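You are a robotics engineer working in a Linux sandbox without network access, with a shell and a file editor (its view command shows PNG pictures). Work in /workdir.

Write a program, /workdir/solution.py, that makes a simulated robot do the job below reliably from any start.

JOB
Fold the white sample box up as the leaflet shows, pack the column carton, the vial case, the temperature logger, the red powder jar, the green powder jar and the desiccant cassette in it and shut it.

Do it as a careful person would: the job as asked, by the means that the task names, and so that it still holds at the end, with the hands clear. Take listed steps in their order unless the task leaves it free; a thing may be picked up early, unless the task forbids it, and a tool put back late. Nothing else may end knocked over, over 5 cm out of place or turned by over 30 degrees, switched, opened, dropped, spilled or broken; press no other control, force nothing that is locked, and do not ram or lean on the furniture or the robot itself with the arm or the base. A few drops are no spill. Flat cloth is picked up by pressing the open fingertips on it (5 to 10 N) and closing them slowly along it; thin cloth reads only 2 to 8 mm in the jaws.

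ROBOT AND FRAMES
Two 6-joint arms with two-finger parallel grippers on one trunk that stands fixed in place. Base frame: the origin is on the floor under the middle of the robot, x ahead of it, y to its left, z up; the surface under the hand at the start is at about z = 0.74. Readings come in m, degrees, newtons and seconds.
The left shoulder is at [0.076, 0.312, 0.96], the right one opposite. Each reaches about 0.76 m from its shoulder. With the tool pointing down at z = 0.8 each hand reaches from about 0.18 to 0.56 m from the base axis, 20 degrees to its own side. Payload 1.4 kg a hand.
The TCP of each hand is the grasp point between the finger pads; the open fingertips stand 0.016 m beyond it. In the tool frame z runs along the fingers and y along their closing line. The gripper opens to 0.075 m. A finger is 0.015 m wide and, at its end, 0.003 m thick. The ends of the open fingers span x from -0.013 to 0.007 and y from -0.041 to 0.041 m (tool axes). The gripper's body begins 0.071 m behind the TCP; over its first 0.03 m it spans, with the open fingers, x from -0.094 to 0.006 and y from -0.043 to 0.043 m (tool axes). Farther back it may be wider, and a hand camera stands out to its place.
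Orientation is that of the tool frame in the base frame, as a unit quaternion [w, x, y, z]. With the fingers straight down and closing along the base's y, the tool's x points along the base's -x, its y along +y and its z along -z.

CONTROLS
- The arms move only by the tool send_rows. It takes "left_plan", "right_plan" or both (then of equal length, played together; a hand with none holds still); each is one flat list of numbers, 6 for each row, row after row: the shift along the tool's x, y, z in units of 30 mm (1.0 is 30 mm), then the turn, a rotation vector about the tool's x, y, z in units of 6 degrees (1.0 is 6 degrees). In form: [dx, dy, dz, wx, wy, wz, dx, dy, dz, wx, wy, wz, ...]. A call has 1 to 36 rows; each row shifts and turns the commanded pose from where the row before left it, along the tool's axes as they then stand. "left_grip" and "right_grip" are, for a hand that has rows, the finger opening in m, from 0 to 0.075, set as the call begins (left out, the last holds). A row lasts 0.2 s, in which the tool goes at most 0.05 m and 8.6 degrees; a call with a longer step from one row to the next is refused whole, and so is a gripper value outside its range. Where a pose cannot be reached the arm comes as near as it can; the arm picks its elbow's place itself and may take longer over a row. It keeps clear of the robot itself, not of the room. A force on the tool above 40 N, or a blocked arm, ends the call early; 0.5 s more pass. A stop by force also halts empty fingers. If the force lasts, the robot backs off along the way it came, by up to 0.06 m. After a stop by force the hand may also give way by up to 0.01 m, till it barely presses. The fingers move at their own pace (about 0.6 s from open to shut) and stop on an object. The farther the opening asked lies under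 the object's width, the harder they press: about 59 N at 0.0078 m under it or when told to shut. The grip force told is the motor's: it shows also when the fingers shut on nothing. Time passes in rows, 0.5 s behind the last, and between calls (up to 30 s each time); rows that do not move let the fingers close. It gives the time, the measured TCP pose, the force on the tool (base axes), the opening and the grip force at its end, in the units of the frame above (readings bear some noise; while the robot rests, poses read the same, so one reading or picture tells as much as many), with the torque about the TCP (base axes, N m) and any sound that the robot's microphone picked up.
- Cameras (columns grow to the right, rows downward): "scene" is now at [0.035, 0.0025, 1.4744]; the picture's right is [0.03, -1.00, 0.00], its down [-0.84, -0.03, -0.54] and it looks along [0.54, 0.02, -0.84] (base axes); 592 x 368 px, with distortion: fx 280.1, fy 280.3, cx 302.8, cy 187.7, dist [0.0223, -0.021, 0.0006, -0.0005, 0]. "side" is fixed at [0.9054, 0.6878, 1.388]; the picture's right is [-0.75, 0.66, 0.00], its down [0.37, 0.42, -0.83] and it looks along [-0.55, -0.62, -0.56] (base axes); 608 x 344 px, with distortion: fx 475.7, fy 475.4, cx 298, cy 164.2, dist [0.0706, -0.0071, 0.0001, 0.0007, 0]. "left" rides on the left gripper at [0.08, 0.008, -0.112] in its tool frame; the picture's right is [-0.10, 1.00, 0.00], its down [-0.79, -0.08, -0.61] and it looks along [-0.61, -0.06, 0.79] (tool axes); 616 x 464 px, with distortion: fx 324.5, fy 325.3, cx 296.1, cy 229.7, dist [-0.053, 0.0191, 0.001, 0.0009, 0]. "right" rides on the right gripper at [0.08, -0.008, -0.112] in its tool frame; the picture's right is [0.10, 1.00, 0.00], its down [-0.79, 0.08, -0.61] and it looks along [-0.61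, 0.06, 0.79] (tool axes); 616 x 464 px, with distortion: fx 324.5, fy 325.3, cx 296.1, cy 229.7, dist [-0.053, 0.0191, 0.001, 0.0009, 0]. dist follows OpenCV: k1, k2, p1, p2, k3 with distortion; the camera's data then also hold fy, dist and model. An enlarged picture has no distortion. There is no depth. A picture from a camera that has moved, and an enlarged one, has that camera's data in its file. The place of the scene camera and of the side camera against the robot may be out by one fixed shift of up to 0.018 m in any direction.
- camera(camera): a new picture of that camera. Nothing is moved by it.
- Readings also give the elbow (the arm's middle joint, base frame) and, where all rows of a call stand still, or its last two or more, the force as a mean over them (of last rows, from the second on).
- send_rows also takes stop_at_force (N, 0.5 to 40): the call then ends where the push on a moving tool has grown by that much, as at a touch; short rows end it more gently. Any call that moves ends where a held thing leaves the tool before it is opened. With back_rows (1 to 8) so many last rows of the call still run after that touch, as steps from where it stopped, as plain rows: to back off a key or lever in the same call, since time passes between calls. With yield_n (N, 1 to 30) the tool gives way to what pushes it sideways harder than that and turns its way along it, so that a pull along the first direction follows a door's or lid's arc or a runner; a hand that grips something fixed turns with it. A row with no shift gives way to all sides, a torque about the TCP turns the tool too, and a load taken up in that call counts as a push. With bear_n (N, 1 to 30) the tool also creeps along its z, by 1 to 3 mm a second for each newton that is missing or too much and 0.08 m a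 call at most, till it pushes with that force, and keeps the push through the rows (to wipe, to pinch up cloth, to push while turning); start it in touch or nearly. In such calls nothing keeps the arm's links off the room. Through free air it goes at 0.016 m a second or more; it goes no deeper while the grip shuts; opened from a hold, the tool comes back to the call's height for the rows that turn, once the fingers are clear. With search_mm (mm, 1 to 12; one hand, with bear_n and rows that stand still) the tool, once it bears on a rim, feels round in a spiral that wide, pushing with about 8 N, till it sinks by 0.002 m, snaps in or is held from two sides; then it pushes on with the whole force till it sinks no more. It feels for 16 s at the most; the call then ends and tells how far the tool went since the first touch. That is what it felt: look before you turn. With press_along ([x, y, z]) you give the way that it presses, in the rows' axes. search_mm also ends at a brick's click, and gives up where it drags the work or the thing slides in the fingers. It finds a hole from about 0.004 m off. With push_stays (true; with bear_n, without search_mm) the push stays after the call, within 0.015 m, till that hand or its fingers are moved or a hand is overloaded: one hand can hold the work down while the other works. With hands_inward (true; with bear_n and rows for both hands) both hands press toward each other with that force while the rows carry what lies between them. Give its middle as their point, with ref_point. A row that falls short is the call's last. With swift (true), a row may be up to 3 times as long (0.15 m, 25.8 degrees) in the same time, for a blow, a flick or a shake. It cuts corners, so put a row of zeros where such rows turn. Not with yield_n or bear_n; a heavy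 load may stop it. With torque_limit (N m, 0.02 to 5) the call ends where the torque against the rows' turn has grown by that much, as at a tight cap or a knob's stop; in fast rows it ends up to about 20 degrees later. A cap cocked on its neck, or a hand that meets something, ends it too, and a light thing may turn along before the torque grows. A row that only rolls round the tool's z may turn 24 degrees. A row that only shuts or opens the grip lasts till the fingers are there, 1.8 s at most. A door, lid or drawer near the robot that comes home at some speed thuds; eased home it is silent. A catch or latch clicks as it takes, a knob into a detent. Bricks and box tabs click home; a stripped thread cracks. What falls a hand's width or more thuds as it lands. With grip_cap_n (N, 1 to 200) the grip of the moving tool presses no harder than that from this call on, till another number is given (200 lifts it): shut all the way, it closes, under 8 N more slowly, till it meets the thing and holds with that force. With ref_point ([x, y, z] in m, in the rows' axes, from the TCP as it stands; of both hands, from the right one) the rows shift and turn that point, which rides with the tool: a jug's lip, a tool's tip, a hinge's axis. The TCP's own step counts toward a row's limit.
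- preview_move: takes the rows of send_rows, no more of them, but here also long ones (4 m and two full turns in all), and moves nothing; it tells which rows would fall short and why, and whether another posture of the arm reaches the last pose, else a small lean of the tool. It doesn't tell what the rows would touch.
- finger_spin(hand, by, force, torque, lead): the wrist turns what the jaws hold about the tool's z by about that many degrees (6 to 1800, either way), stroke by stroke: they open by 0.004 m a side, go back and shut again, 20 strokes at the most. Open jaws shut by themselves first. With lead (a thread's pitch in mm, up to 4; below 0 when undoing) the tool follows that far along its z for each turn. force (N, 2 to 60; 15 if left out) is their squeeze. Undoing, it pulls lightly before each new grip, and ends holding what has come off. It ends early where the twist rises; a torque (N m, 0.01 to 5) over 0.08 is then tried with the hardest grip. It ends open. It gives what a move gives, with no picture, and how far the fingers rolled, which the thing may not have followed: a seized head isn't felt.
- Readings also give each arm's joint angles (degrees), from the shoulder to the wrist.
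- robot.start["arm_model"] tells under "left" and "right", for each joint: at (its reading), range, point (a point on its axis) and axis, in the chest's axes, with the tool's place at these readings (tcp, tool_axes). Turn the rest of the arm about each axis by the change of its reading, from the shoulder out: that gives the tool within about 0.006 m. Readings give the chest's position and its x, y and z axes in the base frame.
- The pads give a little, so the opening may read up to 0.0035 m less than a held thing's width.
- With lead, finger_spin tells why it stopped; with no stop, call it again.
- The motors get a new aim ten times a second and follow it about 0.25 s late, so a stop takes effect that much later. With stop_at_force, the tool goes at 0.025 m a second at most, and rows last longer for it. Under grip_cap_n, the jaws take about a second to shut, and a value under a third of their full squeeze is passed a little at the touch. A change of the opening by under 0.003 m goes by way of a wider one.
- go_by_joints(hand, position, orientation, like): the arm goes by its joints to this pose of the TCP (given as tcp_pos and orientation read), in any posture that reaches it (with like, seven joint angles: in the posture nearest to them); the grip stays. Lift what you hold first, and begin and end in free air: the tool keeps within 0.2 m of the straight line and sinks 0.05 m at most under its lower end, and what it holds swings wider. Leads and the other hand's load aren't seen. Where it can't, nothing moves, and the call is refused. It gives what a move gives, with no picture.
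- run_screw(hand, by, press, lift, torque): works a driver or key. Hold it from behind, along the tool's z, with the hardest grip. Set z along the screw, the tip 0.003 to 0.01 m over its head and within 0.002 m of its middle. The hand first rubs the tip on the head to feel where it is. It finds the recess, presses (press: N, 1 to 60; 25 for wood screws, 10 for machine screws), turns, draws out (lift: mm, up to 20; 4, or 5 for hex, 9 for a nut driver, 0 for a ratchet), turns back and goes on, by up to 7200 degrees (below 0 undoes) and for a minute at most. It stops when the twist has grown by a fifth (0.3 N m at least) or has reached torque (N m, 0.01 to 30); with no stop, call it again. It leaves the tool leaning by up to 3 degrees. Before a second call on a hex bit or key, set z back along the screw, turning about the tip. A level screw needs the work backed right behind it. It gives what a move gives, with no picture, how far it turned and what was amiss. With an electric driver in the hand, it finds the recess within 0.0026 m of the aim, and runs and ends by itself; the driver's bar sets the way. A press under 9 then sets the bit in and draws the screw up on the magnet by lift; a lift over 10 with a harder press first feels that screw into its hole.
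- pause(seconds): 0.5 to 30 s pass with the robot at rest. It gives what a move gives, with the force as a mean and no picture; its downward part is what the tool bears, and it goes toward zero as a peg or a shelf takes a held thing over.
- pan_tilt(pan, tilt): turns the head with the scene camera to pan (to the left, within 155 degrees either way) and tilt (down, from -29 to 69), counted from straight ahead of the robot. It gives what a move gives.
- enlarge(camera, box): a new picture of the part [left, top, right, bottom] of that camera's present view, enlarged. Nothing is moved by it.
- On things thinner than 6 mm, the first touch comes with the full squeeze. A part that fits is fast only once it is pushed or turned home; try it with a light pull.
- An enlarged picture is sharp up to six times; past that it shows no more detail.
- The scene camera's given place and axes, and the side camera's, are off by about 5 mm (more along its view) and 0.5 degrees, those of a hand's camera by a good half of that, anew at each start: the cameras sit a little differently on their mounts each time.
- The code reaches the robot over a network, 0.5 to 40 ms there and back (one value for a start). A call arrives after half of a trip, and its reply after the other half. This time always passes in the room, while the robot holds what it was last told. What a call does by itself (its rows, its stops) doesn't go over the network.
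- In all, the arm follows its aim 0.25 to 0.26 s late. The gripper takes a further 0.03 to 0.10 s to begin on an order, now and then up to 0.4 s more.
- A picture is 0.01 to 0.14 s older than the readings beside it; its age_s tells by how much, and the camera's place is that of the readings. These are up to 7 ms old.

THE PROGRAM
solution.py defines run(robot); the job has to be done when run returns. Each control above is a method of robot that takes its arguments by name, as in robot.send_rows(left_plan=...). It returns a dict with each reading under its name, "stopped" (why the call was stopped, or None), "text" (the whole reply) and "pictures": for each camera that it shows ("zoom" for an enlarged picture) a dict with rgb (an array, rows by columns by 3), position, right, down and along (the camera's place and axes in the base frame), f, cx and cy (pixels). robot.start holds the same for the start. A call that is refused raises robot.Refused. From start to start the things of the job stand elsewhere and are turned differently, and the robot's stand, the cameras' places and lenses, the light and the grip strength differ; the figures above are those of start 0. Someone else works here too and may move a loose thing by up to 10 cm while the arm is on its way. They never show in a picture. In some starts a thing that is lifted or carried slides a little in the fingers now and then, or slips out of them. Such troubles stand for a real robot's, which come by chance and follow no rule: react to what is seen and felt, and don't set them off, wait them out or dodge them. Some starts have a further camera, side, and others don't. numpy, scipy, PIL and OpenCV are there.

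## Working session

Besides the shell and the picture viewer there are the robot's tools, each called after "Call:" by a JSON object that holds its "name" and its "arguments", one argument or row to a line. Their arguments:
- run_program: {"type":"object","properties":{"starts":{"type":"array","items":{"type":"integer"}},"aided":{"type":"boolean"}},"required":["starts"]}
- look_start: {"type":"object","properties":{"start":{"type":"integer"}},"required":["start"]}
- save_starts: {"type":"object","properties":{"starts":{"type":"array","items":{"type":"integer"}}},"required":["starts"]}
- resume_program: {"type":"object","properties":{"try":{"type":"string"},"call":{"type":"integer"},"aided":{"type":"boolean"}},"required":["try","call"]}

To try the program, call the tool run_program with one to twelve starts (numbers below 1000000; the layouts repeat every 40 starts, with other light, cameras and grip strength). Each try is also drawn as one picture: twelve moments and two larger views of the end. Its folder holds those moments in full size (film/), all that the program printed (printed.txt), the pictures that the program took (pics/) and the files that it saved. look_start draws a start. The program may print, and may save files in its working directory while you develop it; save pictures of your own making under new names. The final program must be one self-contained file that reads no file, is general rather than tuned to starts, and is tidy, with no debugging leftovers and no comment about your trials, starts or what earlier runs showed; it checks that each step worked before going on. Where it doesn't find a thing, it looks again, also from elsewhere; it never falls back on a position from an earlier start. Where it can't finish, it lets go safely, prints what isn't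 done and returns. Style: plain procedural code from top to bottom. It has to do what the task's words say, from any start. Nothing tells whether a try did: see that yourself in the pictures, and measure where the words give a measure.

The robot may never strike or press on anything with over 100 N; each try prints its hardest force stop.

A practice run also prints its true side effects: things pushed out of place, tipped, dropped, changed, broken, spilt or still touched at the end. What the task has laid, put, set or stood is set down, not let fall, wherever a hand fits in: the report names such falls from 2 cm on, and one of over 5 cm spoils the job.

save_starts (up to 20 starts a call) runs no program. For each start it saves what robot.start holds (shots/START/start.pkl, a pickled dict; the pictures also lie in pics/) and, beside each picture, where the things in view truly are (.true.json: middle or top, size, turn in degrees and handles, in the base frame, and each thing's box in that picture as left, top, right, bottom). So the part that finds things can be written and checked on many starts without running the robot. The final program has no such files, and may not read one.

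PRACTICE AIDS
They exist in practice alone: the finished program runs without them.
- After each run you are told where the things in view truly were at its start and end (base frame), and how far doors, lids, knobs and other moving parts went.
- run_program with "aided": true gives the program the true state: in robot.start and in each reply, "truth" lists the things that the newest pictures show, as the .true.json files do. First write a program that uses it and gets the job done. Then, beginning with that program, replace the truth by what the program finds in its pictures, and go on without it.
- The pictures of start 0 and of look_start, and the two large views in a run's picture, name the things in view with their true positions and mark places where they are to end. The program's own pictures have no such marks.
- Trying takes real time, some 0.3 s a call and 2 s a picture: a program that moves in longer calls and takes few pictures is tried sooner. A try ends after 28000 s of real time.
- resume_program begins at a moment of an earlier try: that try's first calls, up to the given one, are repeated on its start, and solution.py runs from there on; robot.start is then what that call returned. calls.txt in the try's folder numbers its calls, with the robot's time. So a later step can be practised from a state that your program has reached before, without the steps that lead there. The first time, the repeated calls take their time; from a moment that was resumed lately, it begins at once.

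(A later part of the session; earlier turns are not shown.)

```bash
cd /workdir && cat src/c_cam.py src/d_blank.py src/e_box.py
```

```text
# ---------------------------------------------------------------- cameras
# A view is a dict with a picture, its lens and the camera's true pose (columns: right, down, along).

def given_pose(picture):
    axes = np.array([picture['right'], picture['down'], picture['along']], float).T
    return np.array(picture['position']) * 1000, Rotation.from_matrix(axes).as_matrix()


def compose(a, b):
    return a[0] + a[1] @ b[0], a[1] @ b[1]


def invert(a):
    return -a[1].T @ a[0], a[1].T


def nudged(pose, change):
    """A pose shifted and turned along its own axes."""
    return compose(pose, (change[:3], turn(change[3:])))


def difference(a, b):
    """The change that takes pose a to pose b."""
    p, R = compose(invert(a), b)
    return np.concatenate([p, rotvec(R)])


def make_view(picture, pose):
    rgb = np.asarray(picture['rgb'])
    dist = picture.get('dist')
    return dict(rgb=rgb, gray=cv2.GaussianBlur(rgb.astype(np.float32).mean(2), (0, 0), 0.7), pose=pose,
                f=vec(picture['f'], picture.get('fy') or picture['f']), centre=vec(picture['cx'], picture['cy']),
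                dist=np.zeros(5) if dist is None else np.asarray(dist, float))


def hand_camera_pose(hand, tool, error=None):
    return nudged(compose(tool, state['mount'][hand]), state['mount_error'][hand] if error is None else error)


def hand_view(hand):
    picture = state['robot'].camera(camera=hand)['pictures'][hand]
    read = compose(given_pose(picture), invert(state['mount'][hand]))
    view = make_view(picture, hand_camera_pose(hand, to_true(hand, read)))
    view.update(hand=hand, read=read)
    return view


def scene_view(points=None):
    """The scene camera's picture, enlarged round some points if they are given."""
    if points is None:
        picture = state['robot'].camera(camera='scene')['pictures']['scene']
        view = state['scene'] = make_view(picture, nudged(given_pose(picture), state['scene_error']))
    else:
        height, width = state['scene']['gray'].shape
        pixels = project(state['scene'], points)
        low, high = pixels.min(0), pixels.max(0)
        half = np.minimum(max(high[0] - low[0], (high[1] - low[1]) * width / height) / 2 * vec(1, height / width), vec(width, height) / 2)
        middle = np.clip((low + high) / 2, half, vec(width, height) - half)
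        box = [int(v) for v in np.concatenate([middle - half, middle + half])]
        picture = state['robot'].enlarge(camera='scene', box=box)['pictures']['zoom']
        view = make_view(picture, nudged(given_pose(picture), state['scene_error']))
    view['given'] = given_pose(picture)
    return view


def project(view, points, pose=None):
    at, axes = view['pose'] if pose is None else pose
    local = (np.asarray(points, float) - at) @ axes
    depth = np.maximum(local[..., 2], 10)
    x, y = np.clip(local[..., 0] / depth, -3, 3), np.clip(local[..., 1] / depth, -3, 3)
    k1, k2, p1, p2, k3 = view['dist']
    r2 = np.minimum(x * x + y * y, 2.5)
    gain = 1 + r2 * (k1 + r2 * (k2 + r2 * k3))
    bent = np.stack([x * gain + 2 * p1 * x * y + p2 * (r2 + 2 * x * x), y * gain + p1 * (r2 + 2 * y * y) + 2 * p2 * x * y], -1)
    return view['centre'] + view['f'] * bent


def overhead(view, image, corner, shape, size, height):
    """An image of the view laid flat on the level plane at `height`: rows run along x, columns along y."""
    rows, columns = np.mgrid[:shape[0], :shape[1]]
    points = np.stack([corner[0] + rows * size, corner[1] + columns * size, np.full(shape, height)], -1)
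    pixels = project(view, points).astype(np.float32)
    limit = vec(image.shape[1], image.shape[0]) - 2
    seen = np.all((pixels > 1) & (pixels < limit), -1) & ((points - view['pose'][0]) @ view['pose'][1][:, 2] > 30)
    return cv2.remap(image, pixels[..., 0], pixels[..., 1], cv2.INTER_LINEAR, borderMode=cv2.BORDER_REPLICATE), seen


# ---------------------------------------------------------------- the flat blank
# Box frame: the origin is on the table under the middle of the bottom, +y points to the front wall.

CARD = 2.6
OUTLINE = [[(0, 186.7), (39, 186.7)], [(40, 189.7), (72, 189.7)], [(73, 186.7), (96.2, 186.7), (99.1, 141.4)],
           [(105, 142.2), (138.1, 142.2), (148.1, 122.1), (148.1, 85)], [(150, 84.6), (150, -84.6)],
           [(148.1, -85), (148.1, -121), (138, -140.9), (105, -140.9)],
           [(109.2, -146.1), (125, -163.2), (137.4, -186.6), (137.4, -278.3), (98.1, -293.8)],
           [(92.1, -302.2), (80.8, -340.4), (0, -340.4)]]


def box_pose(place):
    """The box frame for a place (x, y, turn)."""
    return vec(place[0], place[1], TABLE), turn(Z * place[2])


def outline_points(step):
    """Points on the top edge of the flat blank, and the outward normals there."""
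    points, normals = [], []
    for line in OUTLINE:
        for a, b in zip(np.array(line[:-1], float), np.array(line[1:], float)):
            along = unit(b - a)
            for s in np.arange(3, norm(b - a) - 2, step):
                for side in (1, -1):
                    x, y = a + along * s
                    points.append((side * x, y, CARD))
                    normals.append((-side * along[1], along[0], 0))
    return np.array(points), np.array(normals)


def match_blank(view, middle, spread, turns, size):
    """The place of the flat blank that best fits a picture's edges, and the share of its outline that was found."""
    points, normals = outline_points(size)
    pad = int(380 / size)
    count = np.ceil(np.asarray(spread) / size).astype(int)
    corner = np.asarray(middle[:2], float) - (count + pad) * size
    flat, seen = overhead(view, view['gray'], corner, tuple(2 * (count + pad) + 1), size, TABLE + CARD)
    flat = cv2.GaussianBlur(np.log(np.maximum(flat, 70)), (0, 0), 1.2)
    slope = np.stack(np.gradient(flat), -1)
    slope *= (cv2.erode(seen.astype(np.uint8), np.ones((7, 7))) / (np.linalg.norm(slope, axis=-1) + 0.02))[..., None]
    best = (-1, None)
    for angle in turns:
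        R = turn(Z * angle)
        score = np.zeros(2 * count + 1, np.float32)
        for (i, j), normal in zip(np.round(points @ R.T / size)[:, :2].astype(int) + pad, (normals @ R.T)[:, :2]):
            score -= slope[i:i + score.shape[0], j:j + score.shape[1]] @ normal
        peak = np.unravel_index(np.argmax(score), score.shape)
        if score[peak] > best[0]:
            best = score[peak], vec(*(corner + (np.array(peak) + pad) * size), angle)
    return best[1], best[0] / len(points)


def outline_edges(view, pose, points, normals, reach):
    """Where the picture steps from card to table near the projected outline."""
    pixels = project(view, points, pose)
    along = project(view, points + np.cross(normals, Z), pose) - pixels
    across = np.stack([along[:, 1], -along[:, 0]], 1) / (np.linalg.norm(along, axis=1)[:, None] + 1e-9)
    across *= np.sign(np.sum(across * (project(view, points + normals, pose) - pixels), 1))[:, None]
    steps = np.arange(-reach - 3, reach + 3.01, 0.5)
    probes = pixels[:, None] + steps[None, :, None] * across[:, None]
    levels = map_coordinates(view['gray'], [probes[..., 1], probes[..., 0]], order=1, mode='nearest')
    drop = levels[:, :-2] - levels[:, 2:]
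    drop[:, :6] = drop[:, -6:] = 0
    i, k = np.arange(len(points)), np.clip(np.argmax(drop, 1), 6, drop.shape[1] - 7)
    a, b, c = drop[i, k - 1], drop[i, k], drop[i, k + 1]
    offset = steps[k + 1] + 0.5 * np.clip(0.5 * (a - c) / np.minimum(a - 2 * b + c, -1e-6), -1, 1)
    inside, outside = levels[i, k - 4], levels[i, k + 7]
    found = np.all((pixels > 4) & (pixels < np.array(view['gray'].shape[::-1]) - 5), 1) & ((points - pose[0]) @ pose[1][:, 2] > 50)
    found &= (b > 0.04 * inside) & (outside > 0.4 * inside) & (inside > 110)
    return pixels + offset[:, None] * across, across, found


def sight_blank(view, place, reaches=(12, 8, 5, 3, 2)):
    """The camera's pose in the box frame from the blank's outline, its information matrix, and the count of fitting points."""
    points, normals = outline_points(4)
    first = compose(invert(box_pose(place)), view['pose'])
    prior = np.diag(1 / vec(20, 20, 20, 4, 4, 4) ** 2)
    change = np.zeros(6)
    for reach in np.repeat(reaches, 2):
        edges, across, found = outline_edges(view, nudged(first, change), points, normals, reach)
        scale = max(reach / 4, 0.5)

        def miss(x):
            return np.sum((project(view, points[found], nudged(first, x)) - edges[found]) * across[found], 1)

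        for _ in range(4):
            r = miss(change)
            J = np.stack([(miss(change + e * 0.01) - r) / 0.01 for e in np.eye(6)], 1)
            weight = 1 / (1 + (r / scale) ** 2) ** 2 / scale ** 2
            information = J.T @ (J * weight[:, None]) + prior
            change = change - np.linalg.solve(information, J.T @ (weight * r) + prior @ change)
    return nudged(first, change), information, int(np.sum(np.abs(r) < 1))


def find_blank():
    """Look for the blank with the scene camera."""
    for head in ((-12, 60), (-30, 55), (10, 55)):
        state['reply'] = state['robot'].pan_tilt(pan=head[0], tilt=head[1])
        place, share = match_blank(scene_view(), (430, -170), (220, 300), range(-60, 61, 3), 5)
        if share > 0.3:
            return place
    raise Trouble('the flat box was not found')


def blank_corners(place):
    p, R = box_pose(place)
    return p + np.array([(x, y, 0) for x in (-170, 170) for y in (210, -360)]) @ R.T


def adjust(sightings, place):
    """Fit the arms' errors, the hand cameras' mounts and the blank's place to sightings of the blank."""
    spread = np.concatenate([vec(1.2, 0.8, 0.8, 2, 2, 3.5), vec(2, 2, 4, 0.4, 0.4, 0.3), vec(4, 4, 4)] * 2 + [vec(25, 25, 3)])
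    usual = {hand: inverse(hand, (vec(400, -250 * MIRROR[hand], 830), DOWN))[0] for hand in HANDS}
    joints = [inverse(view['hand'], view['read'])[0] for view, _, _ in sightings]
    joints = [q + sag(sighting[0]['hand'], q) for q, sighting in zip(joints, sightings)]
    roots = [np.linalg.cholesky(np.linalg.inv(np.linalg.inv(information) * 2 + np.diag(vec(0.5, 0.5, 0.5, 0.12, 0.12, 0.12) ** 2))).T
             for _, _, information in sightings]

    def unpack(x):
        return {hand: (own[:6], own[6:12], own[12:] + forward(hand, usual[hand])[0] - forward(hand, usual[hand] + own[:6])[0])
                for hand, own in zip(HANDS, (x[:15], x[15:30]))}

    def misses(x):
        errors, out = unpack(x), []
        for (view, seen, _), q, root in zip(sightings, joints, roots):
            offsets, mount, base = errors[view['hand']]
            p, R = forward(view['hand'], q + offsets)
            camera = hand_camera_pose(view['hand'], (p + base, R), mount)
            out.append(root @ difference(seen, compose(invert(box_pose(place + x[30:])), camera)))
        return np.concatenate(out + [x / spread])

    fit = least_squares(misses, np.zeros(33), loss='soft_l1', f_scale=2, x_scale=spread, xtol=1e-4, ftol=1e-4)
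    for hand, errors in unpack(fit.x).items():
        state['offsets'][hand], state['mount_error'][hand], state['base_error'][hand] = errors
    return place + fit.x[30:], np.linalg.norm(fit.fun[:-33].reshape(-1, 6), axis=1)


def looking_pose(hand, target, R, distance):
    """The tool's pose, turned as R, whose camera sees the target above the fingertips."""
    return target - R @ unit(vec(-0.3, 0, 0.95)) * distance - R @ state['mount'][hand][0], R


def survey(place):
    """Pictures of the blank from several postures of each arm."""
    postures = {'right': [(-25, -10, -60, 0, -170), (-5, 15, 20, -40, -120), (5, -15, -70, 20, -110), (0, -35, 0, 70, -60), (30, 0, 0, 0, 40),
                          (25, -20, 60, 20, 90), (0, -10, 80, 30, 110)],
                'left': [(-15, -10, -120, -10, 100), (-30, -5, -85, 0, 20), (-50, -10, -100, 0, 0), (-20, -25, -30, 40, 90), (-45, 10, -20, -20, 80),
                         (-35, -20, 10, 40, 70)]}
    views = []
    p, B = box_pose(place)
    for hand in ('right', 'left'):
        for lean_x, lean_y, spin, x, y in postures[hand]:
            R = turn(X * lean_x) @ turn(Y * lean_y) @ turn(Z * spin) @ DOWN
            pose = looking_pose(hand, p + B @ vec(x, y, 0), R, 290)
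            pose[0][0] = max(pose[0][0], 290)
            pose[0][2] = max(pose[0][2], TABLE + 100)
            toward = unit((ARM_BASE[hand] - pose[0]) * vec(1, 1, 0))
            options = [(pose[0] + toward * back, R) for back in range(0, 121, 20)]
            pose = next((option for option in options if reachable(hand, [option], 6)), None)
            if pose is not None and swing(hand, pose, rest=2, grip=75):
                views.append(hand_view(hand))
        park(hand)
    return views


def sighting(view, place, spread):
    """Find the blank's outline in a hand camera's picture, up to `spread` mm from where it is expected."""
    view['pose'] = hand_camera_pose(view['hand'], to_true(view['hand'], view['read']))
    turns = 2 * np.arange(-(spread // 10), spread // 10 + 1)
    rough, _ = match_blank(view, place, (spread, spread), place[2] + turns, 3)
    seen, information, count = sight_blank(view, rough)
    return (view, seen, information), count


def calibrate(views, guess):
    """Learn the true errors of the arms and of their cameras. Gives the blank's place and the sightings that agree."""
    place, sightings = guess, []
    for hand in ('right', 'left'):
        own = [view for view in views if view['hand'] == hand]
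        first = sorted((sighting(view, place, 60) for view in own), key=lambda found: -found[1])
        sightings += [found for found, count in first[:3] if count > 100]
        if sightings:
            place, _ = adjust(sightings, guess)
    for limit in (12, 6):
        sightings = [found for found, count in (sighting(view, place, 20) for view in views) if count > 80]
        if not sightings:
            break
        place, misses = adjust(sightings, guess)
        sightings = [found for found, miss in zip(sightings, misses) if miss < limit]
    if sightings:
        place, _ = adjust(sightings, guess)
    return place, sightings


# ---------------------------------------------------------------- the box as hinged panels

SIDES = {'near': -1, 'far': 1}


def both_halves(half):
    return half + [(-x, y) for x, y in half[::-1]]


def panel_table():
    """For each panel: its parent, a point of its crease, the way outward from it, and its outline in the flat blank."""
    panels = {'bottom': (None, (0, 0), (0, 1), both_halves([(101.5, -86.6), (101.5, 86.6)])),
              'front wall': ('bottom', (0, 86.6), (0, 1), both_halves([(103, 86.6), (103, 134.6)])),
              'wall top': ('front wall', (0, 134.6), (0, 1), both_halves([(103, 134.6), (99.1, 141.4)])),
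              'inner wall': ('wall top', (0, 141.4), (0, 1),
                             both_halves([(99.1, 141.4), (96.2, 186.7), (73, 186.7), (72, 189.7), (40, 189.7), (39, 186.7)])),
              'back wall': ('bottom', (0, -86.6), (0, -1), both_halves([(103, -86.6), (103, -135.1)])),
              'lid': ('back wall', (0, -135.1), (0, -1), both_halves([(98.2, -135.1), (98.2, -297.4)])),
              'lid flap': ('lid', (0, -297.4), (0, -1), both_halves([(92.1, -297.4), (92.1, -302.2), (80.8, -340.4)]))}
    for side, s in SIDES.items():
        for name, parent, crease, out, outline in (
                ('wall', 'bottom', (101.5, 0), (1, 0), [(101.5, -83.1), (150, -83.1), (150, 83.1), (101.5, 83.1)]),
                ('front ear', side + ' wall', (126.5, 83.1), (0, 1), [(105, 83.1), (148.1, 83.1), (148.1, 122.1), (138.1, 142.2), (105, 142.2)]),
                ('back ear', side + ' wall', (126.5, -83.1), (0, -1), [(105, -83.1), (148.1, -83.1), (148.1, -121), (138, -140.9), (105, -140.9)]),
                ('wing', 'lid', (98.2, -232), (1, 0), [(98.2, -143), (109.2, -146.1), (125, -163.2), (137.4, -186.6), (137.4, -278.3), (98.2, -293.8)])):
            panels[side + ' ' + name] = parent, (s * crease[0], crease[1]), (s * out[0], out[1]), [(s * x, y) for x, y in outline]
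    return {name: (parent, vec(*crease, CARD / 2), vec(*out, 0), np.array([(x, y, CARD / 2) for x, y in outline]))
            for name, (parent, crease, out, outline) in panels.items()}


PANELS = panel_table()


def panel_pose(name, place=None, angles=None):
    """The pose that takes a panel's points in the flat blank to where they are now."""
    parent, crease, out, _ = PANELS[name]
    if parent is None:
        return box_pose(state['place'] if place is None else place)
    R = turn(np.cross(out, Z) * (state['angles'] if angles is None else angles)[name])
    return compose(panel_pose(parent, place, angles), (crease - R @ crease, R))


def on_box(*point):
    p, B = box_pose(state['place'])
    return p + B @ vec(*point)


def box_axes():
    return box_pose(state['place'])[1]
```

```bash
cd /workdir && cat src/g_crease.py src/h_ears.py src/i_front.py
```

```text
# ---------------------------------------------------------------- creasing a flap with one hand
# One finger pins the card behind the crease, the other catches the flap's edge; the hand rolls and closes.

WIDTH = {'near wall': 48.5, 'far wall': 48.5, 'near wing': 39.2, 'far wing': 39.2, 'lid flap': 43.0, 'inner wall': 45.3, 'front wall': 56.3}


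def flap_angle(name):
    return state['angles'][name] + (state['angles']['wall top'] if name == 'inner wall' else 0)


def crease_at(name, side, along):
    _, point, out, _ = PANELS[name]
    out = box_axes() @ out
    axis = np.cross(out, Z)
    return dict(name=name, hinge=on_box(point[0], point[1], CARD) + axis * along, out=out, axis=axis, side=side, width=WIDTH[name],
                angle=flap_angle(name), upright=np.array([np.cross(side * out, -Z), side * out, -Z]).T)


def bite_pose(crease, pin, width, roll, lift=0):
    """The pose with one fingertip `pin` mm behind the crease."""
    R = turn(crease['axis'] * roll) @ crease['upright']
    return crease['hinge'] - crease['out'] * pin + Z * lift - R @ vec(-3, -crease['side'] * width / 2, 16), R


def best_crease(name):
    """The place along a crease, and the way round of the hand, that leave the arm room."""
    steps = (5, 60, -2), (15, 55, 36), (45, 75, 0), (25, 8, 32), (20, 75, 0, 80)
    shifts = (25, 10, 0) if name in ('inner wall', 'front wall') else (0, -20, 20, -35, 35)
    return first_fit([crease_at(name, side, -along * side) for along in shifts for side in (1, -1)],
                     lambda crease: room('right', [bite_pose(crease, *step) for step in steps]), 20)


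def bite_now(crease):
    """The present distance of the pin behind the crease, the opening and the roll."""
    p, R = where('right')
    width = opening('right')
    pin = (crease['hinge'] - p - R @ vec(0, -crease['side'] * width / 2, 16)) @ crease['out']
    return pin, width, atan2(R[:, 2] @ crease['out'], -R[2, 2])


def bear(crease, steps, press, inward=0.28, share=1, **options):
    """Go through (pin, opening, roll) steps while the pin bears down.
    `inward` is the push away from the flap and `share` the load on the pin, both as parts of the whole."""
    def load(pose, width, press, inward):
        full = wrench(pose[1], -Z - crease['out'] * inward, vec(0, -crease['side'] * (width / 2 + 1.5) * share, 16)) * press
        bend = np.abs(inverse('right', loaded('right', pose, full))[0] - inverse('right', pose)[0]).max()
        return full * min(1, 24 / bend)

    poses = [bite_pose(crease, *step) for step in steps]
    loads = [load(pose, step[1], press, inward) for pose, step in zip(poses, steps)]
    # A call may only end with the arm trailing its aim by a modest way.
    ends = [load(poses[-1], steps[-1][1], press * part, inward * way) for part, way in ((1, 1), (1, 0.7), (1, 0.4), (1, 0), (0.8, 0), (0.6, 0))]
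    last = first_fit(ends, lambda end: 44 + 3.3 * norm(end[:3]) - norm(loaded('right', poses[-1], end)[0] - poses[-1][0]), 0)
    rows = glide_rows('right', poses, loads, options.pop('step', 4), options.pop('swivel', 3))
    rows += rows[-1:] * options.pop('rest', 0)
    if last is not ends[0]:
        rows += plan('right', [loaded('right', poses[-1], last)], 30, start=to_true('right', rows[-1]))
        state['push']['right'] = last
    return send({'right': rows}, {'right': options.pop('grip', None)}, **options)


def straddle(crease, pin):
    """Set the open jaws down astride the flap."""
    regain('right')
    high, first = 15 + crease['width'] * sin(min(crease['angle'], 90)), pin
    if crease['name'] == 'front wall':
        high, first = high + 48, pin - 5 - max(48 * cos(crease['angle'] + flap_angle('inner wall')), 0)
    above = bite_pose(crease, first, 75, -2, max(high, 70))
    if norm(aim('right')[0] - above[0]) > 60 and not swing('right', above, grip=75, grip_cap_n=200):
        return False
    way = [bite_pose(crease, first, 75, -2, high), bite_pose(crease, first, 75, -2, max(high - 30, 12)), bite_pose(crease, pin, 75, -2, 7)]
    return (glide('right', way, step=15, swivel=7, grip=75, grip_cap_n=200, rest=0)
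            and bear(crease, [(pin, 75, -2)], 6, 0, 0, step=3))


def roll_up(crease, rolls, press):
    """Roll about the pin with the flap's edge held in the jaws."""
    def span(pin, roll):
        rise = crease['width'] * sin(crease['angle']) + pin * sin(roll)
        return pin * cos(roll) + np.sqrt(max(crease['width'] ** 2 - rise ** 2, 0))

    for start, end in zip(rolls[:-1], rolls[1:]):
        pin, width, _ = bite_now(crease)
        steps = [(pin, max(width + span(pin, roll) - span(pin, start), 3), roll) for roll in np.linspace(start, end, 4)[1:]]
        if not bear(crease, steps, press, rest=1):
            return False
        trace(crease, 'roll')
    return True


def draw_over(crease, roll, press, last, squeeze):
    """Close the rolled jaws step by step, so that the free finger draws the flap over."""
    for _ in range(5):
        pin, width, _ = bite_now(crease)
        if width < last + 4:
            break
        goal = max(width - 18, last)
        if not bear(crease, [(pin, goal, roll)], press, rest=1, grip=goal, grip_cap_n=squeeze):
            return False
        trace(crease, 'draw')
        if opening('right') > width - 3:
            break
    return True


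def let_go(crease):
    pin, width, roll = bite_now(crease)
    if width < 60 and not state['lost']['right']:
        bear(crease, [(pin, 75, roll)], 10, 0, step=9, grip=75, grip_cap_n=200)
        trace(crease, 'open')
    glide('right', [bite_pose(crease, pin, 75, roll, 3), bite_pose(crease, pin, 75, roll * 0.6, 25), bite_pose(crease, min(pin, 25), 75, 0, 80)],
          step=14, swivel=7, grip=75, grip_cap_n=200, rest=0)
    regain('right')


def lift_flap(crease):
    """Raise a flap that lies flat."""
    pin = 68 - crease['width'] * cos(crease['angle'])
    if straddle(crease, pin) and bear(crease, [(pin, 68, -2)], 6, 0, 0, grip=0, grip_cap_n=5, rest=3):
        pin, width, _ = bite_now(crease)
        if bear(crease, [(pin, width, -2.5)], 24, share=0.5) and set_grip('right', 0, rows=2, grip_cap_n=16):
            trace(crease, 'firm')
            roll_up(crease, (-2, 16, 34), 24)


def tip_flap(crease):
    """Turn a partly raised flap over."""
    pin = 69 - crease['width'] * cos(crease['angle']) - 1.3 * sin(crease['angle'])
    if (straddle(crease, pin) and bear(crease, [(pin, 75, -2)], 22, share=0.8)
            and bear(crease, [(pin, 67, -2)], 22, share=0.8, grip=0, grip_cap_n=12, rest=2) and roll_up(crease, (-2, 15, 30), 22)):
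        draw_over(crease, 30, 22, 14, 13)


def overbend_flap(crease):
    """Bend a standing flap far over and keep it there a while, so that it springs back to upright."""
    pin = min(69 - crease['width'] * cos(crease['angle']) - 1.3 * sin(crease['angle']), crease['width'] + 8)
    if straddle(crease, pin) and bear(crease, [(pin, 75, -2), (pin, 75, 30)], 14, 0, swivel=6) and draw_over(crease, 30, 20, 30, 14):
        pin, width, _ = bite_now(crease)
        bear(crease, [(pin + 2, width, 23)], 16, 0.05, 0, rest=30)
        trace(crease, 'flat')


def crease_flap(name, least):
    """Work a flap until it stands at `least` degrees or more by itself."""
    for _ in range(9):
        if flap_angle(name) >= least:
            return
        crease = best_crease(name)
        trace(crease, '-- ' + name)
        (lift_flap if crease['angle'] < 13 else tip_flap if crease['angle'] < 55 else overbend_flap)(crease)
        let_go(crease)
        look()
    if flap_angle(name) < least:
        raise Trouble('the %s would not stay up' % name)


# ---------------------------------------------------------------- moving the box by a wall

def wall_pose(name, side, height, place):
    """The tool astride a side wall, its fingertips `height` mm up the wall."""
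    p, R = panel_pose(name, place)
    _, point, out, _ = PANELS[name]
    up, inward = R @ out, R @ Z
    axes = np.array([np.cross(side * inward, -up), side * inward, -up]).T
    return p + R @ point + up * height - axes @ TIP, axes


def slide_box(goal):
    """Take hold of a side wall and slide the box to a new place."""
    places = [state['place'] + (goal - state['place']) * t for t in np.linspace(0, 1, 5)]
    grips = [(side + ' wall', way) for side in SIDES if state['angles'][side + ' wall'] > 60 for way in (1, -1)]
    grip = first_fit(grips, lambda grip: room('right', [wall_pose(*grip, height, place) for place in places for height in (18, 90)], 40))
    if swing('right', wall_pose(*grip, 90, places[0]), grip=40, grip_cap_n=200) and arrive('right', wall_pose(*grip, 18, places[0]), step=20):
        set_grip('right', 0, grip_cap_n=25)
        glide('right', [wall_pose(*grip, 18, place) for place in places[1:]], step=10, swivel=3)
        set_grip('right', 40, rows=2, grip_cap_n=200)
    p, R = aim('right')
    move('right', (p - R[:, 2] * 75, R))
    regain('right')
    look()


def drag_box(by):
    """Slide the box a little way with the fingertips pressed on its bottom."""
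    R = turn(Z * atan2(*(on_box(0, 0, 0) - ARM_BASE['right'])[1::-1])) @ DOWN
    start = on_box(0, 0, CARD) - by / 2 - R @ TIP
    if (swing('right', (start + Z * 60, R), grip=75, grip_cap_n=200)
            and glide('right', [(start + Z * 8, R), (start, R)], [np.zeros(3), -Z * 5], step=12)):
        glide('right', [(start + by * t, R) for t in (0.1, 1.1)], -Z * 5 + unit(by) * 2, step=6)
    p, R = where('right')
    glide('right', [(p + Z * 3, R), (p + Z * 70, R)], step=20, rest=0)
    regain('right')
    look()


# ---------------------------------------------------------------- holding the blank down, and the ears

def radial_pose(hand, point, lean):
    """The fingertips at a point, the tool's top leaning toward the arm's base."""
    R = turn(Z * atan2(*(point - ARM_BASE[hand])[1::-1])) @ turn(-Y * lean) @ DOWN
    return point - R @ vec(3, 0, 16), R


def hold_down(hand, point, press, least=0):
    """Press the open fingertips on the card and keep them there."""
    lean = first_fit(range(least, 36, 7), lambda lean: room(hand, [radial_pose(hand, point + Z * up, lean) for up in (0, 75)], 50))
    on = radial_pose(hand, point, lean)
    return (swing(hand, (on[0] + Z * 75, on[1]), grip=50, grip_cap_n=200)
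            and glide(hand, [(on[0] + Z * 8, on[1]), on, on], [np.zeros(3), np.zeros(3), -Z * press], step=12))


def lift_off(hand, by=80):
    p, R = where(hand)
    glide(hand, [(p + Z * 2, R), (p + Z * by, R)], step=20, rest=0)
    regain(hand)


def ear_pose(side, end, way, angle, height=26):
    """The tool astride an ear that is turned by `angle`. `way` tells whether the fingers' straight edge faces the ear's end or its crease."""
    name = '%s %s ear' % (side, end)
    p, R = panel_pose(name, angles={name: angle, side + ' wall': 85})
    out, up = PANELS[name][2], X * SIDES[side]
    axes = R @ np.array([way * out, np.cross(-up, way * out), -up]).T
    return p + R @ (up * (101.5 + height) + out * (83.1 + 41 + way * 9) + Z * CARD / 2) - axes @ TIP, axes


def fold_ear(side, end):
    """Clamp an ear and turn it far round its crease, bearing down through it so that the box stays put."""
    start = state['angles']['%s %s ear' % (side, end)]
    foot = on_box(SIDES[side] * 101.5, 15 if end == 'front' else -15, 0)

    def first_pose(way, lead, height):
        p, R = ear_pose(side, end, way, start, height)
        ahead = ear_pose(side, end, way, start + lead, height)[1]
        return p + (R - ahead) @ TIP, ahead

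    def turn_to(angles, press, **options):
        poses = [ear_pose(side, end, way, angle) for angle in angles]
        return glide('right', poses, [wrench(R, -Z * press, R.T @ (foot - p)) for p, R in poses], step=10, swivel=7.5, **options)

    way, lead = first_fit([(way, lead) for lead in (0, 10, 20, 30) for way in (-1, 1)], lambda option: room(
        'right', [first_pose(*option, 85), ear_pose(side, end, option[0], 70), ear_pose(side, end, option[0], 150)], 10), 6)
    if (swing('right', first_pose(way, lead, 85), grip=40, grip_cap_n=200)
            and glide('right', [first_pose(way, lead, 26)], step=15, rest=0) and set_grip('right', 0, rows=4, grip_cap_n=55)):
        turn_to([start + lead], 7)
        turn_to(np.linspace(start + lead, 148, 10)[1:], 7, rest=25)
        earlog(side, end)
        turn_to((130, 110, 90), 5, rest=0)
    p, R = where('right')
    glide('right', [(p, R), (p, R), (p - R[:, 2] * 65, R)], step=12, grip=25, grip_cap_n=200, rest=0)
    regain('right')


def stand_by():
    """Draw the right hand back over the lid, out of the left one's way."""
    swing('right', radial_pose('right', vec(330, state['place'][1] - 150, TABLE + 130), 0))


# ---------------------------------------------------------------- the front wall and its hem

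# The inner fingertip's y and z in the box frame, the roll, the opening, and the push along y and z.
HEM_STEPS = [(105, 71, 22, 46, -1, 0), (92, 69, 20, 46, -1.5, -1), (80, 66, 18, 46, -2, -2), (69, 62, 16, 46, -2.5, -3), (61, 57, 15, 44, -2, -5),
             (60, 49, 15, 33, 0, -8), (62, 41, 14, 29, 0, -10), (66, 33, 12, 24, 0, -9), (72, 27, 7, 17, 0, -7), (78, 22, 0, 9, 0, -5)]


def hem_pose(y, z, roll, width, lean):
    """The left tool across the front wall, with the corner of its inner fingertip at (y, z) in the box frame."""
    R = box_axes() @ turn(-X * roll) @ turn(-Y * lean) @ DOWN
    return on_box(-15, y, z) - R @ vec(6, -width / 2, 16), R


def hold_bottom():
    R = box_axes() @ turn(X * 18) @ DOWN
    on = on_box(10, -30, CARD) - R @ TIP, R
    return (swing('right', (on[0] + Z * 100, R), grip=0, grip_cap_n=20)
            and glide('right', [(on[0] + Z * 8, R), on, on], [np.zeros(3), np.zeros(3), -Z * 21 + box_axes() @ Y * 2], step=12))


def hem_lean(steps):
    return first_fit(range(0, 41, 4), lambda lean: min(room('left', [hem_pose(*step[:4], lean)], step[3]) for step in steps), 20)


def follow_hem(steps, lean, most):
    extra = np.zeros(6)
    for y, z, roll, width, *push in steps:
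        pose = hem_pose(y, z, roll, width, lean)
        if not steer('left', pose, wrench(pose[1], box_axes() @ vec(0, *push), vec(6, -width / 2, 16)), extra, tries=2, most=most, grip=width):
            return False
        hemlog(y, z)
    return True


def raise_front():
    """Scoop the front wall up to upright with the closed left jaws and let it spring back."""
    steps = [(88 + 42 * cos(angle), 42 * sin(angle), 45, 0, -4.5 * sin(angle), 4.5 * cos(angle)) for angle in (40, 55, 68, 78, 85)]
    lean = hem_lean(steps)
    if (swing('left', hem_pose(175, 90, 45, 0, lean), grip=0, grip_cap_n=25)
            and arrive('left', hem_pose(165, 20, 45, 0, lean), hem_pose(145, 7, 45, 0, lean), hem_pose(128, 7, 45, 0, lean), step=15, within=3)):
        follow_hem(steps, lean, 40)
        set_grip('left', None, rows=6)
    return glide('left', [hem_pose(125, 30, 45, 0, lean), hem_pose(150, 35, 45, 0, lean), hem_pose(150, 80, 30, 0, lean)], step=15, rest=0)


def roll_hem():
    lean = hem_lean(HEM_STEPS)
    log('lean', lean)
    return (arrive('left', hem_pose(135, 72, 22, 44, lean), step=15, grip=44, within=3) and follow_hem(HEM_STEPS, lean, 25)
            and set_grip('left', 0, rows=6, grip_cap_n=55))
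```

```bash
cd /workdir && cat dev.py g.py; for f in e24 e25 e26 e27 e28; do echo "## $f"; cat $f.py; done
```

```text
# ================================================================ DEV ONLY
import pickle as _pk, time as _tm, os as _os, glob as _gl
np.set_printoptions(suppress=True, linewidth=200, precision=1)
_LOG = open('log.txt', 'w')
def log(*a):
    _LOG.write(' '.join(str(x) for x in a) + '\n'); _LOG.flush()
_SHORT = {'right side': 'nS', 'left side': 'fS', 'right front ear': 'nFE', 'left front ear': 'fFE', 'right back ear': 'nBE', 'left back ear': 'fBE', 'front wall': 'F', 'wall top': 'T', 'inner wall': 'I', 'back wall': 'B', 'lid': 'L', 'right lid wing': 'nW', 'left lid wing': 'fW', 'lid flap': 'LF'}
_DEV = dict(calls=0, truth=[], pics=0)
class _Proxy:
    def __init__(self, robot):
        self._r = robot; self.start = robot.start; self.Refused = robot.Refused
        _DEV['truth'] = robot.start.get('truth') or []
    def __getattr__(self, name):
        f = getattr(self._r, name)
        def g(**kw):
            try: r = f(**kw)
            except self.Refused as e:
                log('  REFUSED', name, e); raise
            finally: _DEV['calls'] += 1
            if r.get('truth'): _DEV['truth'] = r['truth']
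            if name in ('send_rows', 'go_by_joints'):
                extra = [l for l in r['text'].split('\n') if not l.startswith(('stop', 't:', 'left_', 'right_', 'chest', 'head', 'left joints', 'right joints'))]
                if extra: log('  #%d TEXT' % _DEV['calls'], extra)
                if r['stopped']: log('  #%d STOP' % _DEV['calls'], r['stopped'][11:70], 'of', len(kw.get('right_plan') or kw.get('left_plan') or []) // 6)
            return r
        return g
def true_place():
    for t in _DEV['truth']:
        if t['name'] == 'white sample box':
            return vec(t['centre'][0] * 1000, t['centre'][1] * 1000, (t['yaw']) % 360 - 180)
def true_angles():
    known = state.setdefault('_angles', {k: 0.0 for k in _SHORT.values()})
    known.update({_SHORT[t['name'][17:]]: t['now'] for t in _DEV['truth'] if 'now' in t and t['name'][17:] in _SHORT})
    return known
def tinfo():
    seen = [_SHORT.get(t['name'][17:]) for t in _DEV['truth']]
    out = ' '.join(('%s=%.0f' if kv[0] in seen else '%s~%.0f') % kv for kv in true_angles().items() if abs(kv[1]) > 0.6)
    for t in _DEV['truth']:
        if t['name'] == 'white sample box': out += ' box %s' % true_place() + (' tilt %s' % t['tilt'] if t['tilt'] else '')
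    return out
def show(hand, tag='', local=(0, 0, 16)):
    c, B = box_pose(state['place']); p, R = where(hand); r = state['reply']; a = aim(hand)
    log('#%d' % _DEV['calls'], tag, hand[0], 'tip', B.T @ (p + R @ vec(*local) - c), 'lag', B.T @ (p - a[0]), B.T @ rotvec(R @ a[1].T), 'F', wrist_force(hand), 'o %.1f g %.0f |' % (opening(hand), r[hand + '_grip_force']), tinfo())
def checkpoint(name):
    _pk.dump(({k: v for k, v in state.items() if k not in ('robot', 'reply')}, _DEV['calls']), open('ck_%s.pkl' % name, 'wb'))
    log('CHECKPOINT', name, 'call', _DEV['calls'], 't', state['reply']['t'], tinfo())
def restore(robot, run, name):
    s, _DEV['calls'] = _pk.load(open('/workdir/runs/%s/ck_%s.pkl' % (run, name), 'rb'))
    state['push'] = {h: np.zeros(6) for h in HANDS}; state.update(s); state['push'] = {h: np.resize(np.append(v, np.zeros(3)), 6) for h, v in state['push'].items()}; state['robot'] = robot; state['reply'] = robot.start
def snap(cam, pt=(0, 0, 0), half=150):
    c, B = box_pose(state['place']); P = c + B @ vec(*pt)
    if cam in HANDS: return state['robot'].camera(camera=cam)
    pts = P + np.array([[x, y, z] for x in (-1, 1) for y in (-1, 1) for z in (-0.3, 0.3)]) * half
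    if cam == 'scene': return scene_view(pts)
    v = state['side']; q = project(v, pts); H, W = v['gray'].shape
    lo, hi = q.min(0), q.max(0); hw = min(max(hi[0] - lo[0], (hi[1] - lo[1]) * W / H) / 2 * 0.8, W / 2); hh = hw * H / W
    m = np.clip((lo + hi) / 2, (hw, hh), (W - hw, H - hh))
    return state['robot'].enlarge(camera='side', box=[int(m[0] - hw), int(m[1] - hh), int(m[0] + hw), int(m[1] + hh)])
def at(pt, R, local=(0, 0, 16)):
    c, B = box_pose(state['place']); R = B @ R
    return c + B @ vec(*pt) - R @ vec(*local), R
def tool(spin, lean=0, toward=0):
    """box-frame orientation: spin about z, then top of the tool leans `lean` deg toward azimuth `toward`"""
    return turn(vec(-sin(toward), cos(toward), 0) * lean) @ turn(Z * spin) @ DOWN
def margin(hand, pose): return inverse(hand, to_read(hand, pose))[1]
def bx(v): return box_pose(state['place'])[1] @ vec(*v)
def tip(hand, local=(0, 0, 16)):
    c, B = box_pose(state['place']); p, R = where(hand); return B.T @ (p + R @ vec(*local) - c)
def wrist_force(hand):
    """sideways force that the tips exert, from the lag of the soft wrist joints (box axes)"""
    q = inverse(hand, reading(hand))[0]; dq = inverse(hand, state['command'][hand])[0] - q
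    (p, R), pts, ax = chain(hand, q)
    J = np.cross(ax, (p + R @ Z * 16 - pts) / 1000); w = 1 / (np.radians(JOINT_LAG) * JOINT_STIFFNESS + 0.02)
    F = np.linalg.lstsq(J * w[:, None], np.radians(dq) * JOINT_STIFFNESS * w, rcond=None)[0]
    return box_pose(state['place'])[1].T @ F
_LONG = dict(nS='near wall', fS='far wall', nFE='near front ear', fFE='far front ear', nBE='near back ear', fBE='far back ear', F='front wall', T='wall top', I='inner wall', B='back wall', L='lid', nW='near wing', fW='far wing', LF='lid flap')
def sync():
    if true_place() is not None: state['place'] = true_place() + (0, 0.7, 0.3)
    state['angles'] = {_LONG[k]: v for k, v in true_angles().items()}
def _unused(): pass
def look():
    sync(); log('   look #%d t%.0f' % (_DEV['calls'], state['reply']['t']), tinfo())
_DEV['trace'] = True
def trace(crease, tag):
    if not _DEV['trace'] and tag[0] != '-': return
    pin, w, roll = bite_now(crease); F = bx(wrist_force('right'))
    moving = {k: v for k, v in true_angles().items() if abs(v - state['angles'][_LONG[k]]) > 3}
    log('#%d' % _DEV['calls'], tag, 'd%.0f o%.0f r%.0f N%.0f f%.0f g%.0f' % (pin, w, roll, -F[2], norm(force('right')), state['reply']['right_grip_force']), 'lag%.0f' % norm(state['command']['right'][0] - reading('right')[0]), ' '.join('%s=%.0f' % kv for kv in moving.items()), '' if true_place() is None else 'b%.0f' % ((true_place() - state['place'])[:2] @ crease['out'][:2]))
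def guarded(f):
    def run(robot):
        try: f(robot)
        except Exception as e:
            import traceback; log(traceback.format_exc()[-700:])
    return run
def fresh(keys):
    seen = [_SHORT.get(t['name'][17:]) for t in _DEV['truth']]; A = true_angles()
    return ' '.join('%s=%.0f' % (k, A[k]) for k in keys.split() if k in seen)
def hemlog(y, z):
    w = opening('left'); t = tip('left', (6, -w / 2, 16)); R = box_axes().T @ where('left')[1]
    log('#%d' % _DEV['calls'], 'goal %.0f,%.0f at %.0f,%.0f roll%.0f' % (y, z, t[1], t[2], atan2(-R[1, 2], -R[2, 2])), 'F', wrist_force('left').round(), 'o%.0f g%.0f' % (w, state['reply']['left_grip_force']), fresh('F T I nS fS nFE fFE'), (true_place() - state['place']).round() if true_place() is not None else '')
def earlog(side, end):
    log('   #%d' % _DEV['calls'], side, end, fresh('nS fS nFE fFE nBE fBE'), (true_place() - state['place']).round() if true_place() is not None else '')
def rlog(crease, tag):
    pin, w, roll = bite_now(crease)
    log('#%d' % _DEV['calls'], tag, 'd%.1f o%.1f r%.1f g%.0f' % (pin, w, roll, state['reply']['right_grip_force']), fresh('F T I nS fS nFE fFE'), (true_place() - state['place']).round() if true_place() is not None else '')
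run = guarded(run)
## e24
def hp(y,z,roll,width,lean=20,x=-72):
    R = box_axes() @ turn(-X * roll) @ turn(-Y * lean) @ DOWN
    return on_box(x, y, z) - R @ vec(6, -width / 2, 16), R
def rlog(crease, tag):
    pin, w, roll = bite_now(crease)
    log('#%d' % _DEV['calls'], tag, 'd%.1f o%.1f r%.1f g%.0f' % (pin, w, roll, state['reply']['right_grip_force']), fresh('F T I nS fS nFE fFE'), (true_place() - state['place']).round() if true_place() is not None else '')
def gap():
    log('   gap cmd-cmd %.0f cmd-real %.0f' % (clearance('left', aim('left'), opening('left'), aim('right')), clearance('left', aim('left'), opening('left'))))
def run(robot):
    robot = _Proxy(robot); restore(robot, '050_start17', 'die'); look()
    crease = crease_at('front wall', 1, 24)
    arrive('left', hp(54, 95, 24, 52), hp(54, 80, 24, 52), step=15, within=2, grip=52); hemlog(54, 80)
    for beta, f in ((-10, 2), (5, 5), (20, 7), (35, 8), (50, 9), (62, 9)):
        y, z = 88 - 34 * cos(beta), 57 - 34 * sin(beta)
        pose = hp(y, z, 24 if beta < 40 else 20, 52)
        ok = glide('left', [pose], [wrench(pose[1], bx((0, f * sin(max(beta, 0)), -f * cos(beta))), vec(6, -26, 16))], rest=2); hemlog(y, z); gap()
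        if not ok: return
    checkpoint('plunged'); snap('side', (0, 60, 30), 130)
    for y, z, roll, w, fy, fz in ((72, 27, 15, 30, 7, -6), (74, 26, 10, 18, 3, -8), (78, 25, 3, 9, 0, -8)):
        pose = hp(y, z, roll, w)
        ok = glide('left', [pose], [wrench(pose[1], bx((0, fy, fz)))], grip=w if w > 10 else 0, grip_cap_n=55, rest=3); hemlog(y, z); gap()
        if not ok: break
    checkpoint('clamped'); snap('side', (0, 60, 30), 130)
## e25
def flatten(crease, target, press):
    pin = min(70 - crease['width'] * cos(crease['angle']) - 1.3 * sin(crease['angle']), 64)
    def step(angle, roll):
        pin, slope = bite_now(crease)[0], -sin(angle) / cos(angle)
        return pin, (0.4 + slope * pin) / (sin(roll) + slope * cos(roll)), roll
    if not (straddle(crease, pin) and bear(crease, [(pin, 75, -2), (pin, 75, 26)], 16, 0.15, swivel=5)): return
    trace(crease, 'rolled')
    for angle, roll, N, inward, share, rest in ((112, 27, 18, 0.2, 1, 0), (134, 28, 18, 0.15, 0.5, 0), (146, 25, press, 0.08, 0, 1), (target, 20, press, 0.08, -0.5, 26)):
        s = step(angle, roll)
        if not bear(crease, [s], N, inward, share, rest=rest, grip=s[1] if angle < 150 else None, grip_cap_n=40): return
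        trace(crease, 'flat %d o%.0f r%.0f' % (angle, s[1], s[2]))
def run(robot):
    robot = _Proxy(robot); restore(robot, '045_start17', 'walls'); look()
    for name in ('near wall', 'far wall', 'far wall'):
        crease = best_crease(name); flatten(crease, 154, 25); let_go(crease); look()
    checkpoint('walls')
## e26
def run(robot):
    robot = _Proxy(robot); restore(robot, '053_start17', 'walls'); look()
    _DEV['trace'] = False
    slide_box(vec(385, -195, 2))
    for side, end in (('near', 'front'), ('near', 'back'), ('far', 'back'), ('far', 'front')):
        fold_ear(side, end); look()
    checkpoint('ears')
    crease_flap('inner wall', 66); checkpoint('inner'); crease_flap('front wall', 35); checkpoint('front')
## e27
def hp(y,z,roll,width,lean=20,x=-76):
    R = box_axes() @ turn(-X * roll) @ turn(-Y * lean) @ DOWN
    return on_box(x, y, z) - R @ vec(6, -width / 2, 16), R
def front_opening(pin, roll, angle):
    return (pin + 49.5 * cos(angle) + 1.5 * sin(angle)) * cos(roll) + (49.5 * sin(angle) - 1.3) * sin(roll)
def stand_front(goal):
    crease = crease_at('front wall', 1, 20)
    pin = min(69 - crease['width'] * cos(crease['angle']) - 1.3 * sin(crease['angle']), 33)
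    if not straddle(crease, pin): return crease
    if crease['angle'] < 40:
        bear(crease, [(pin, 75, -2)], 22, share=0.8); bear(crease, [(pin, 67, -2)], 22, share=0.8, grip=front_opening(pin - 3, 20, 62), grip_cap_n=11, rest=2); roll_up(crease, (-2, 20), 22); rlog(crease, 'rolled')
        steps = (30, goal),
    else:
        bear(crease, [(pin, 75, -2)], 17, 0.15, share=0.9)
        steps = (12, 58), (24, 73), (34, goal)
    for roll, angle in steps:
        pin = bite_now(crease)[0] - 2; w = min(front_opening(pin, roll, angle), 72)
        bear(crease, [(pin + 2, w, roll)], 18, 0.22, rest=2, grip=w, grip_cap_n=40); rlog(crease, 'F%d' % angle)
    return crease
def leave_front(crease):
    pin, width, roll = bite_now(crease)
    bear(crease, [(pin, 75, roll)], 10, 0, step=9, grip=75, grip_cap_n=200)
    glide('right', [bite_pose(crease, pin + 2, 75, roll, 4), bite_pose(crease, max(pin, 25), 75, roll * 0.8, 25), bite_pose(crease, 25, 75, roll * 0.3, 85)], step=14, swivel=7, rest=0)
def gap():
    log('   gap %.0f' % clearance('left', aim('left'), opening('left'), aim('right')))
def run(robot):
    robot = _Proxy(robot); restore(robot, '054_start17', 'inner'); look(); _DEV['trace'] = False
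    crease_flap('front wall', 20)
    crease = stand_front(80); set_grip('right', None, rows=22); leave_front(crease); look(); checkpoint('front')
    swing('left', hp(150, 110, 28, 44), grip=44, grip_cap_n=200)
    crease = stand_front(86); sync(); checkpoint('die')
    arrive('left', hp(63, 98, 28, 46), hp(63, 80, 28, 46), step=15, within=2, grip=46); hemlog(63, 80)
    for beta, f in ((-8, 2), (8, 5), (25, 7), (42, 8), (58, 8)):
        y, z = 89 - 32 * cos(beta), 57 - 32 * sin(beta)
        pose = hp(y, z, 28, 46)
        ok = glide('left', [pose], [wrench(pose[1], bx((0, f * sin(max(beta, 0)), -f * cos(beta))), vec(6, -23, 16))], rest=2); hemlog(y, z); gap()
        if not ok or tip('left', (6, -23, 16))[2] > z + 14: break
    checkpoint('plunged'); snap('side', (0, 60, 30), 130)
## e28
import re
def hp(y,z,roll,width,lean=20,x=-76):
    R = box_axes() @ turn(-X * roll) @ turn(-Y * lean) @ DOWN
    return on_box(x, y, z) - R @ vec(6, -width / 2, 16), R
def preview(hand, poses):
    rows, last = [], state['command'][hand]
    for pose in poses:
        p1, R1 = to_read(hand, pose); p0, R0 = last
        rows += list(R0.T @ (p1 - p0) / 30) + list(rotvec(R0.T @ R1) / 6); last = p1, R1
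    return state['robot'].preview_move(**{hand + '_plan': [float(v) for v in rows]})['text']
def run(robot):
    robot = _Proxy(robot); restore(robot, '056_start17', 'die'); look()
    out = []
    for roll in (0, 15, 28, 42):
        for lean in (0, 20, 35):
            for y, z in ((60, 45), (45, 25)):
                xs = np.arange(-150, 21, 5)
                poses = [hp(150, 110, 28, 44, 20, -120)] + [hp(y, z, roll, 44, lean, x) for x in xs]
                t = preview('left', poses[:36])
                m = re.search(r'row (\d+)[^\n]{0,60}', t)
                if m:
                    k = int(m.group(1)) - 2
                    a = arm_spheres('left', poses[k + 1], 44); res = []
                    for other in (where('right'), aim('right')):
                        b = arm_spheres('right', other, opening('right'))
                        D = np.linalg.norm(a[:, None, :3] - b[:, :3], axis=2) - a[:, None, 3] - b[:, 3]; D[9] = 999; D[:, 9] = 999
                        i, j = np.unravel_index(D.argmin(), D.shape); res.append((int(D.min()), int(i), int(j)))
                    log(roll, lean, y, z, 'x', xs[k], res, m.group(0)[-30:]); out.append((poses[k + 1], where('right'), aim('right')))
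                else: log(roll, lean, y, z, 'ok', t[:60])
    _pk.dump(out, open('probe.pkl', 'wb'))
    log(t)
```

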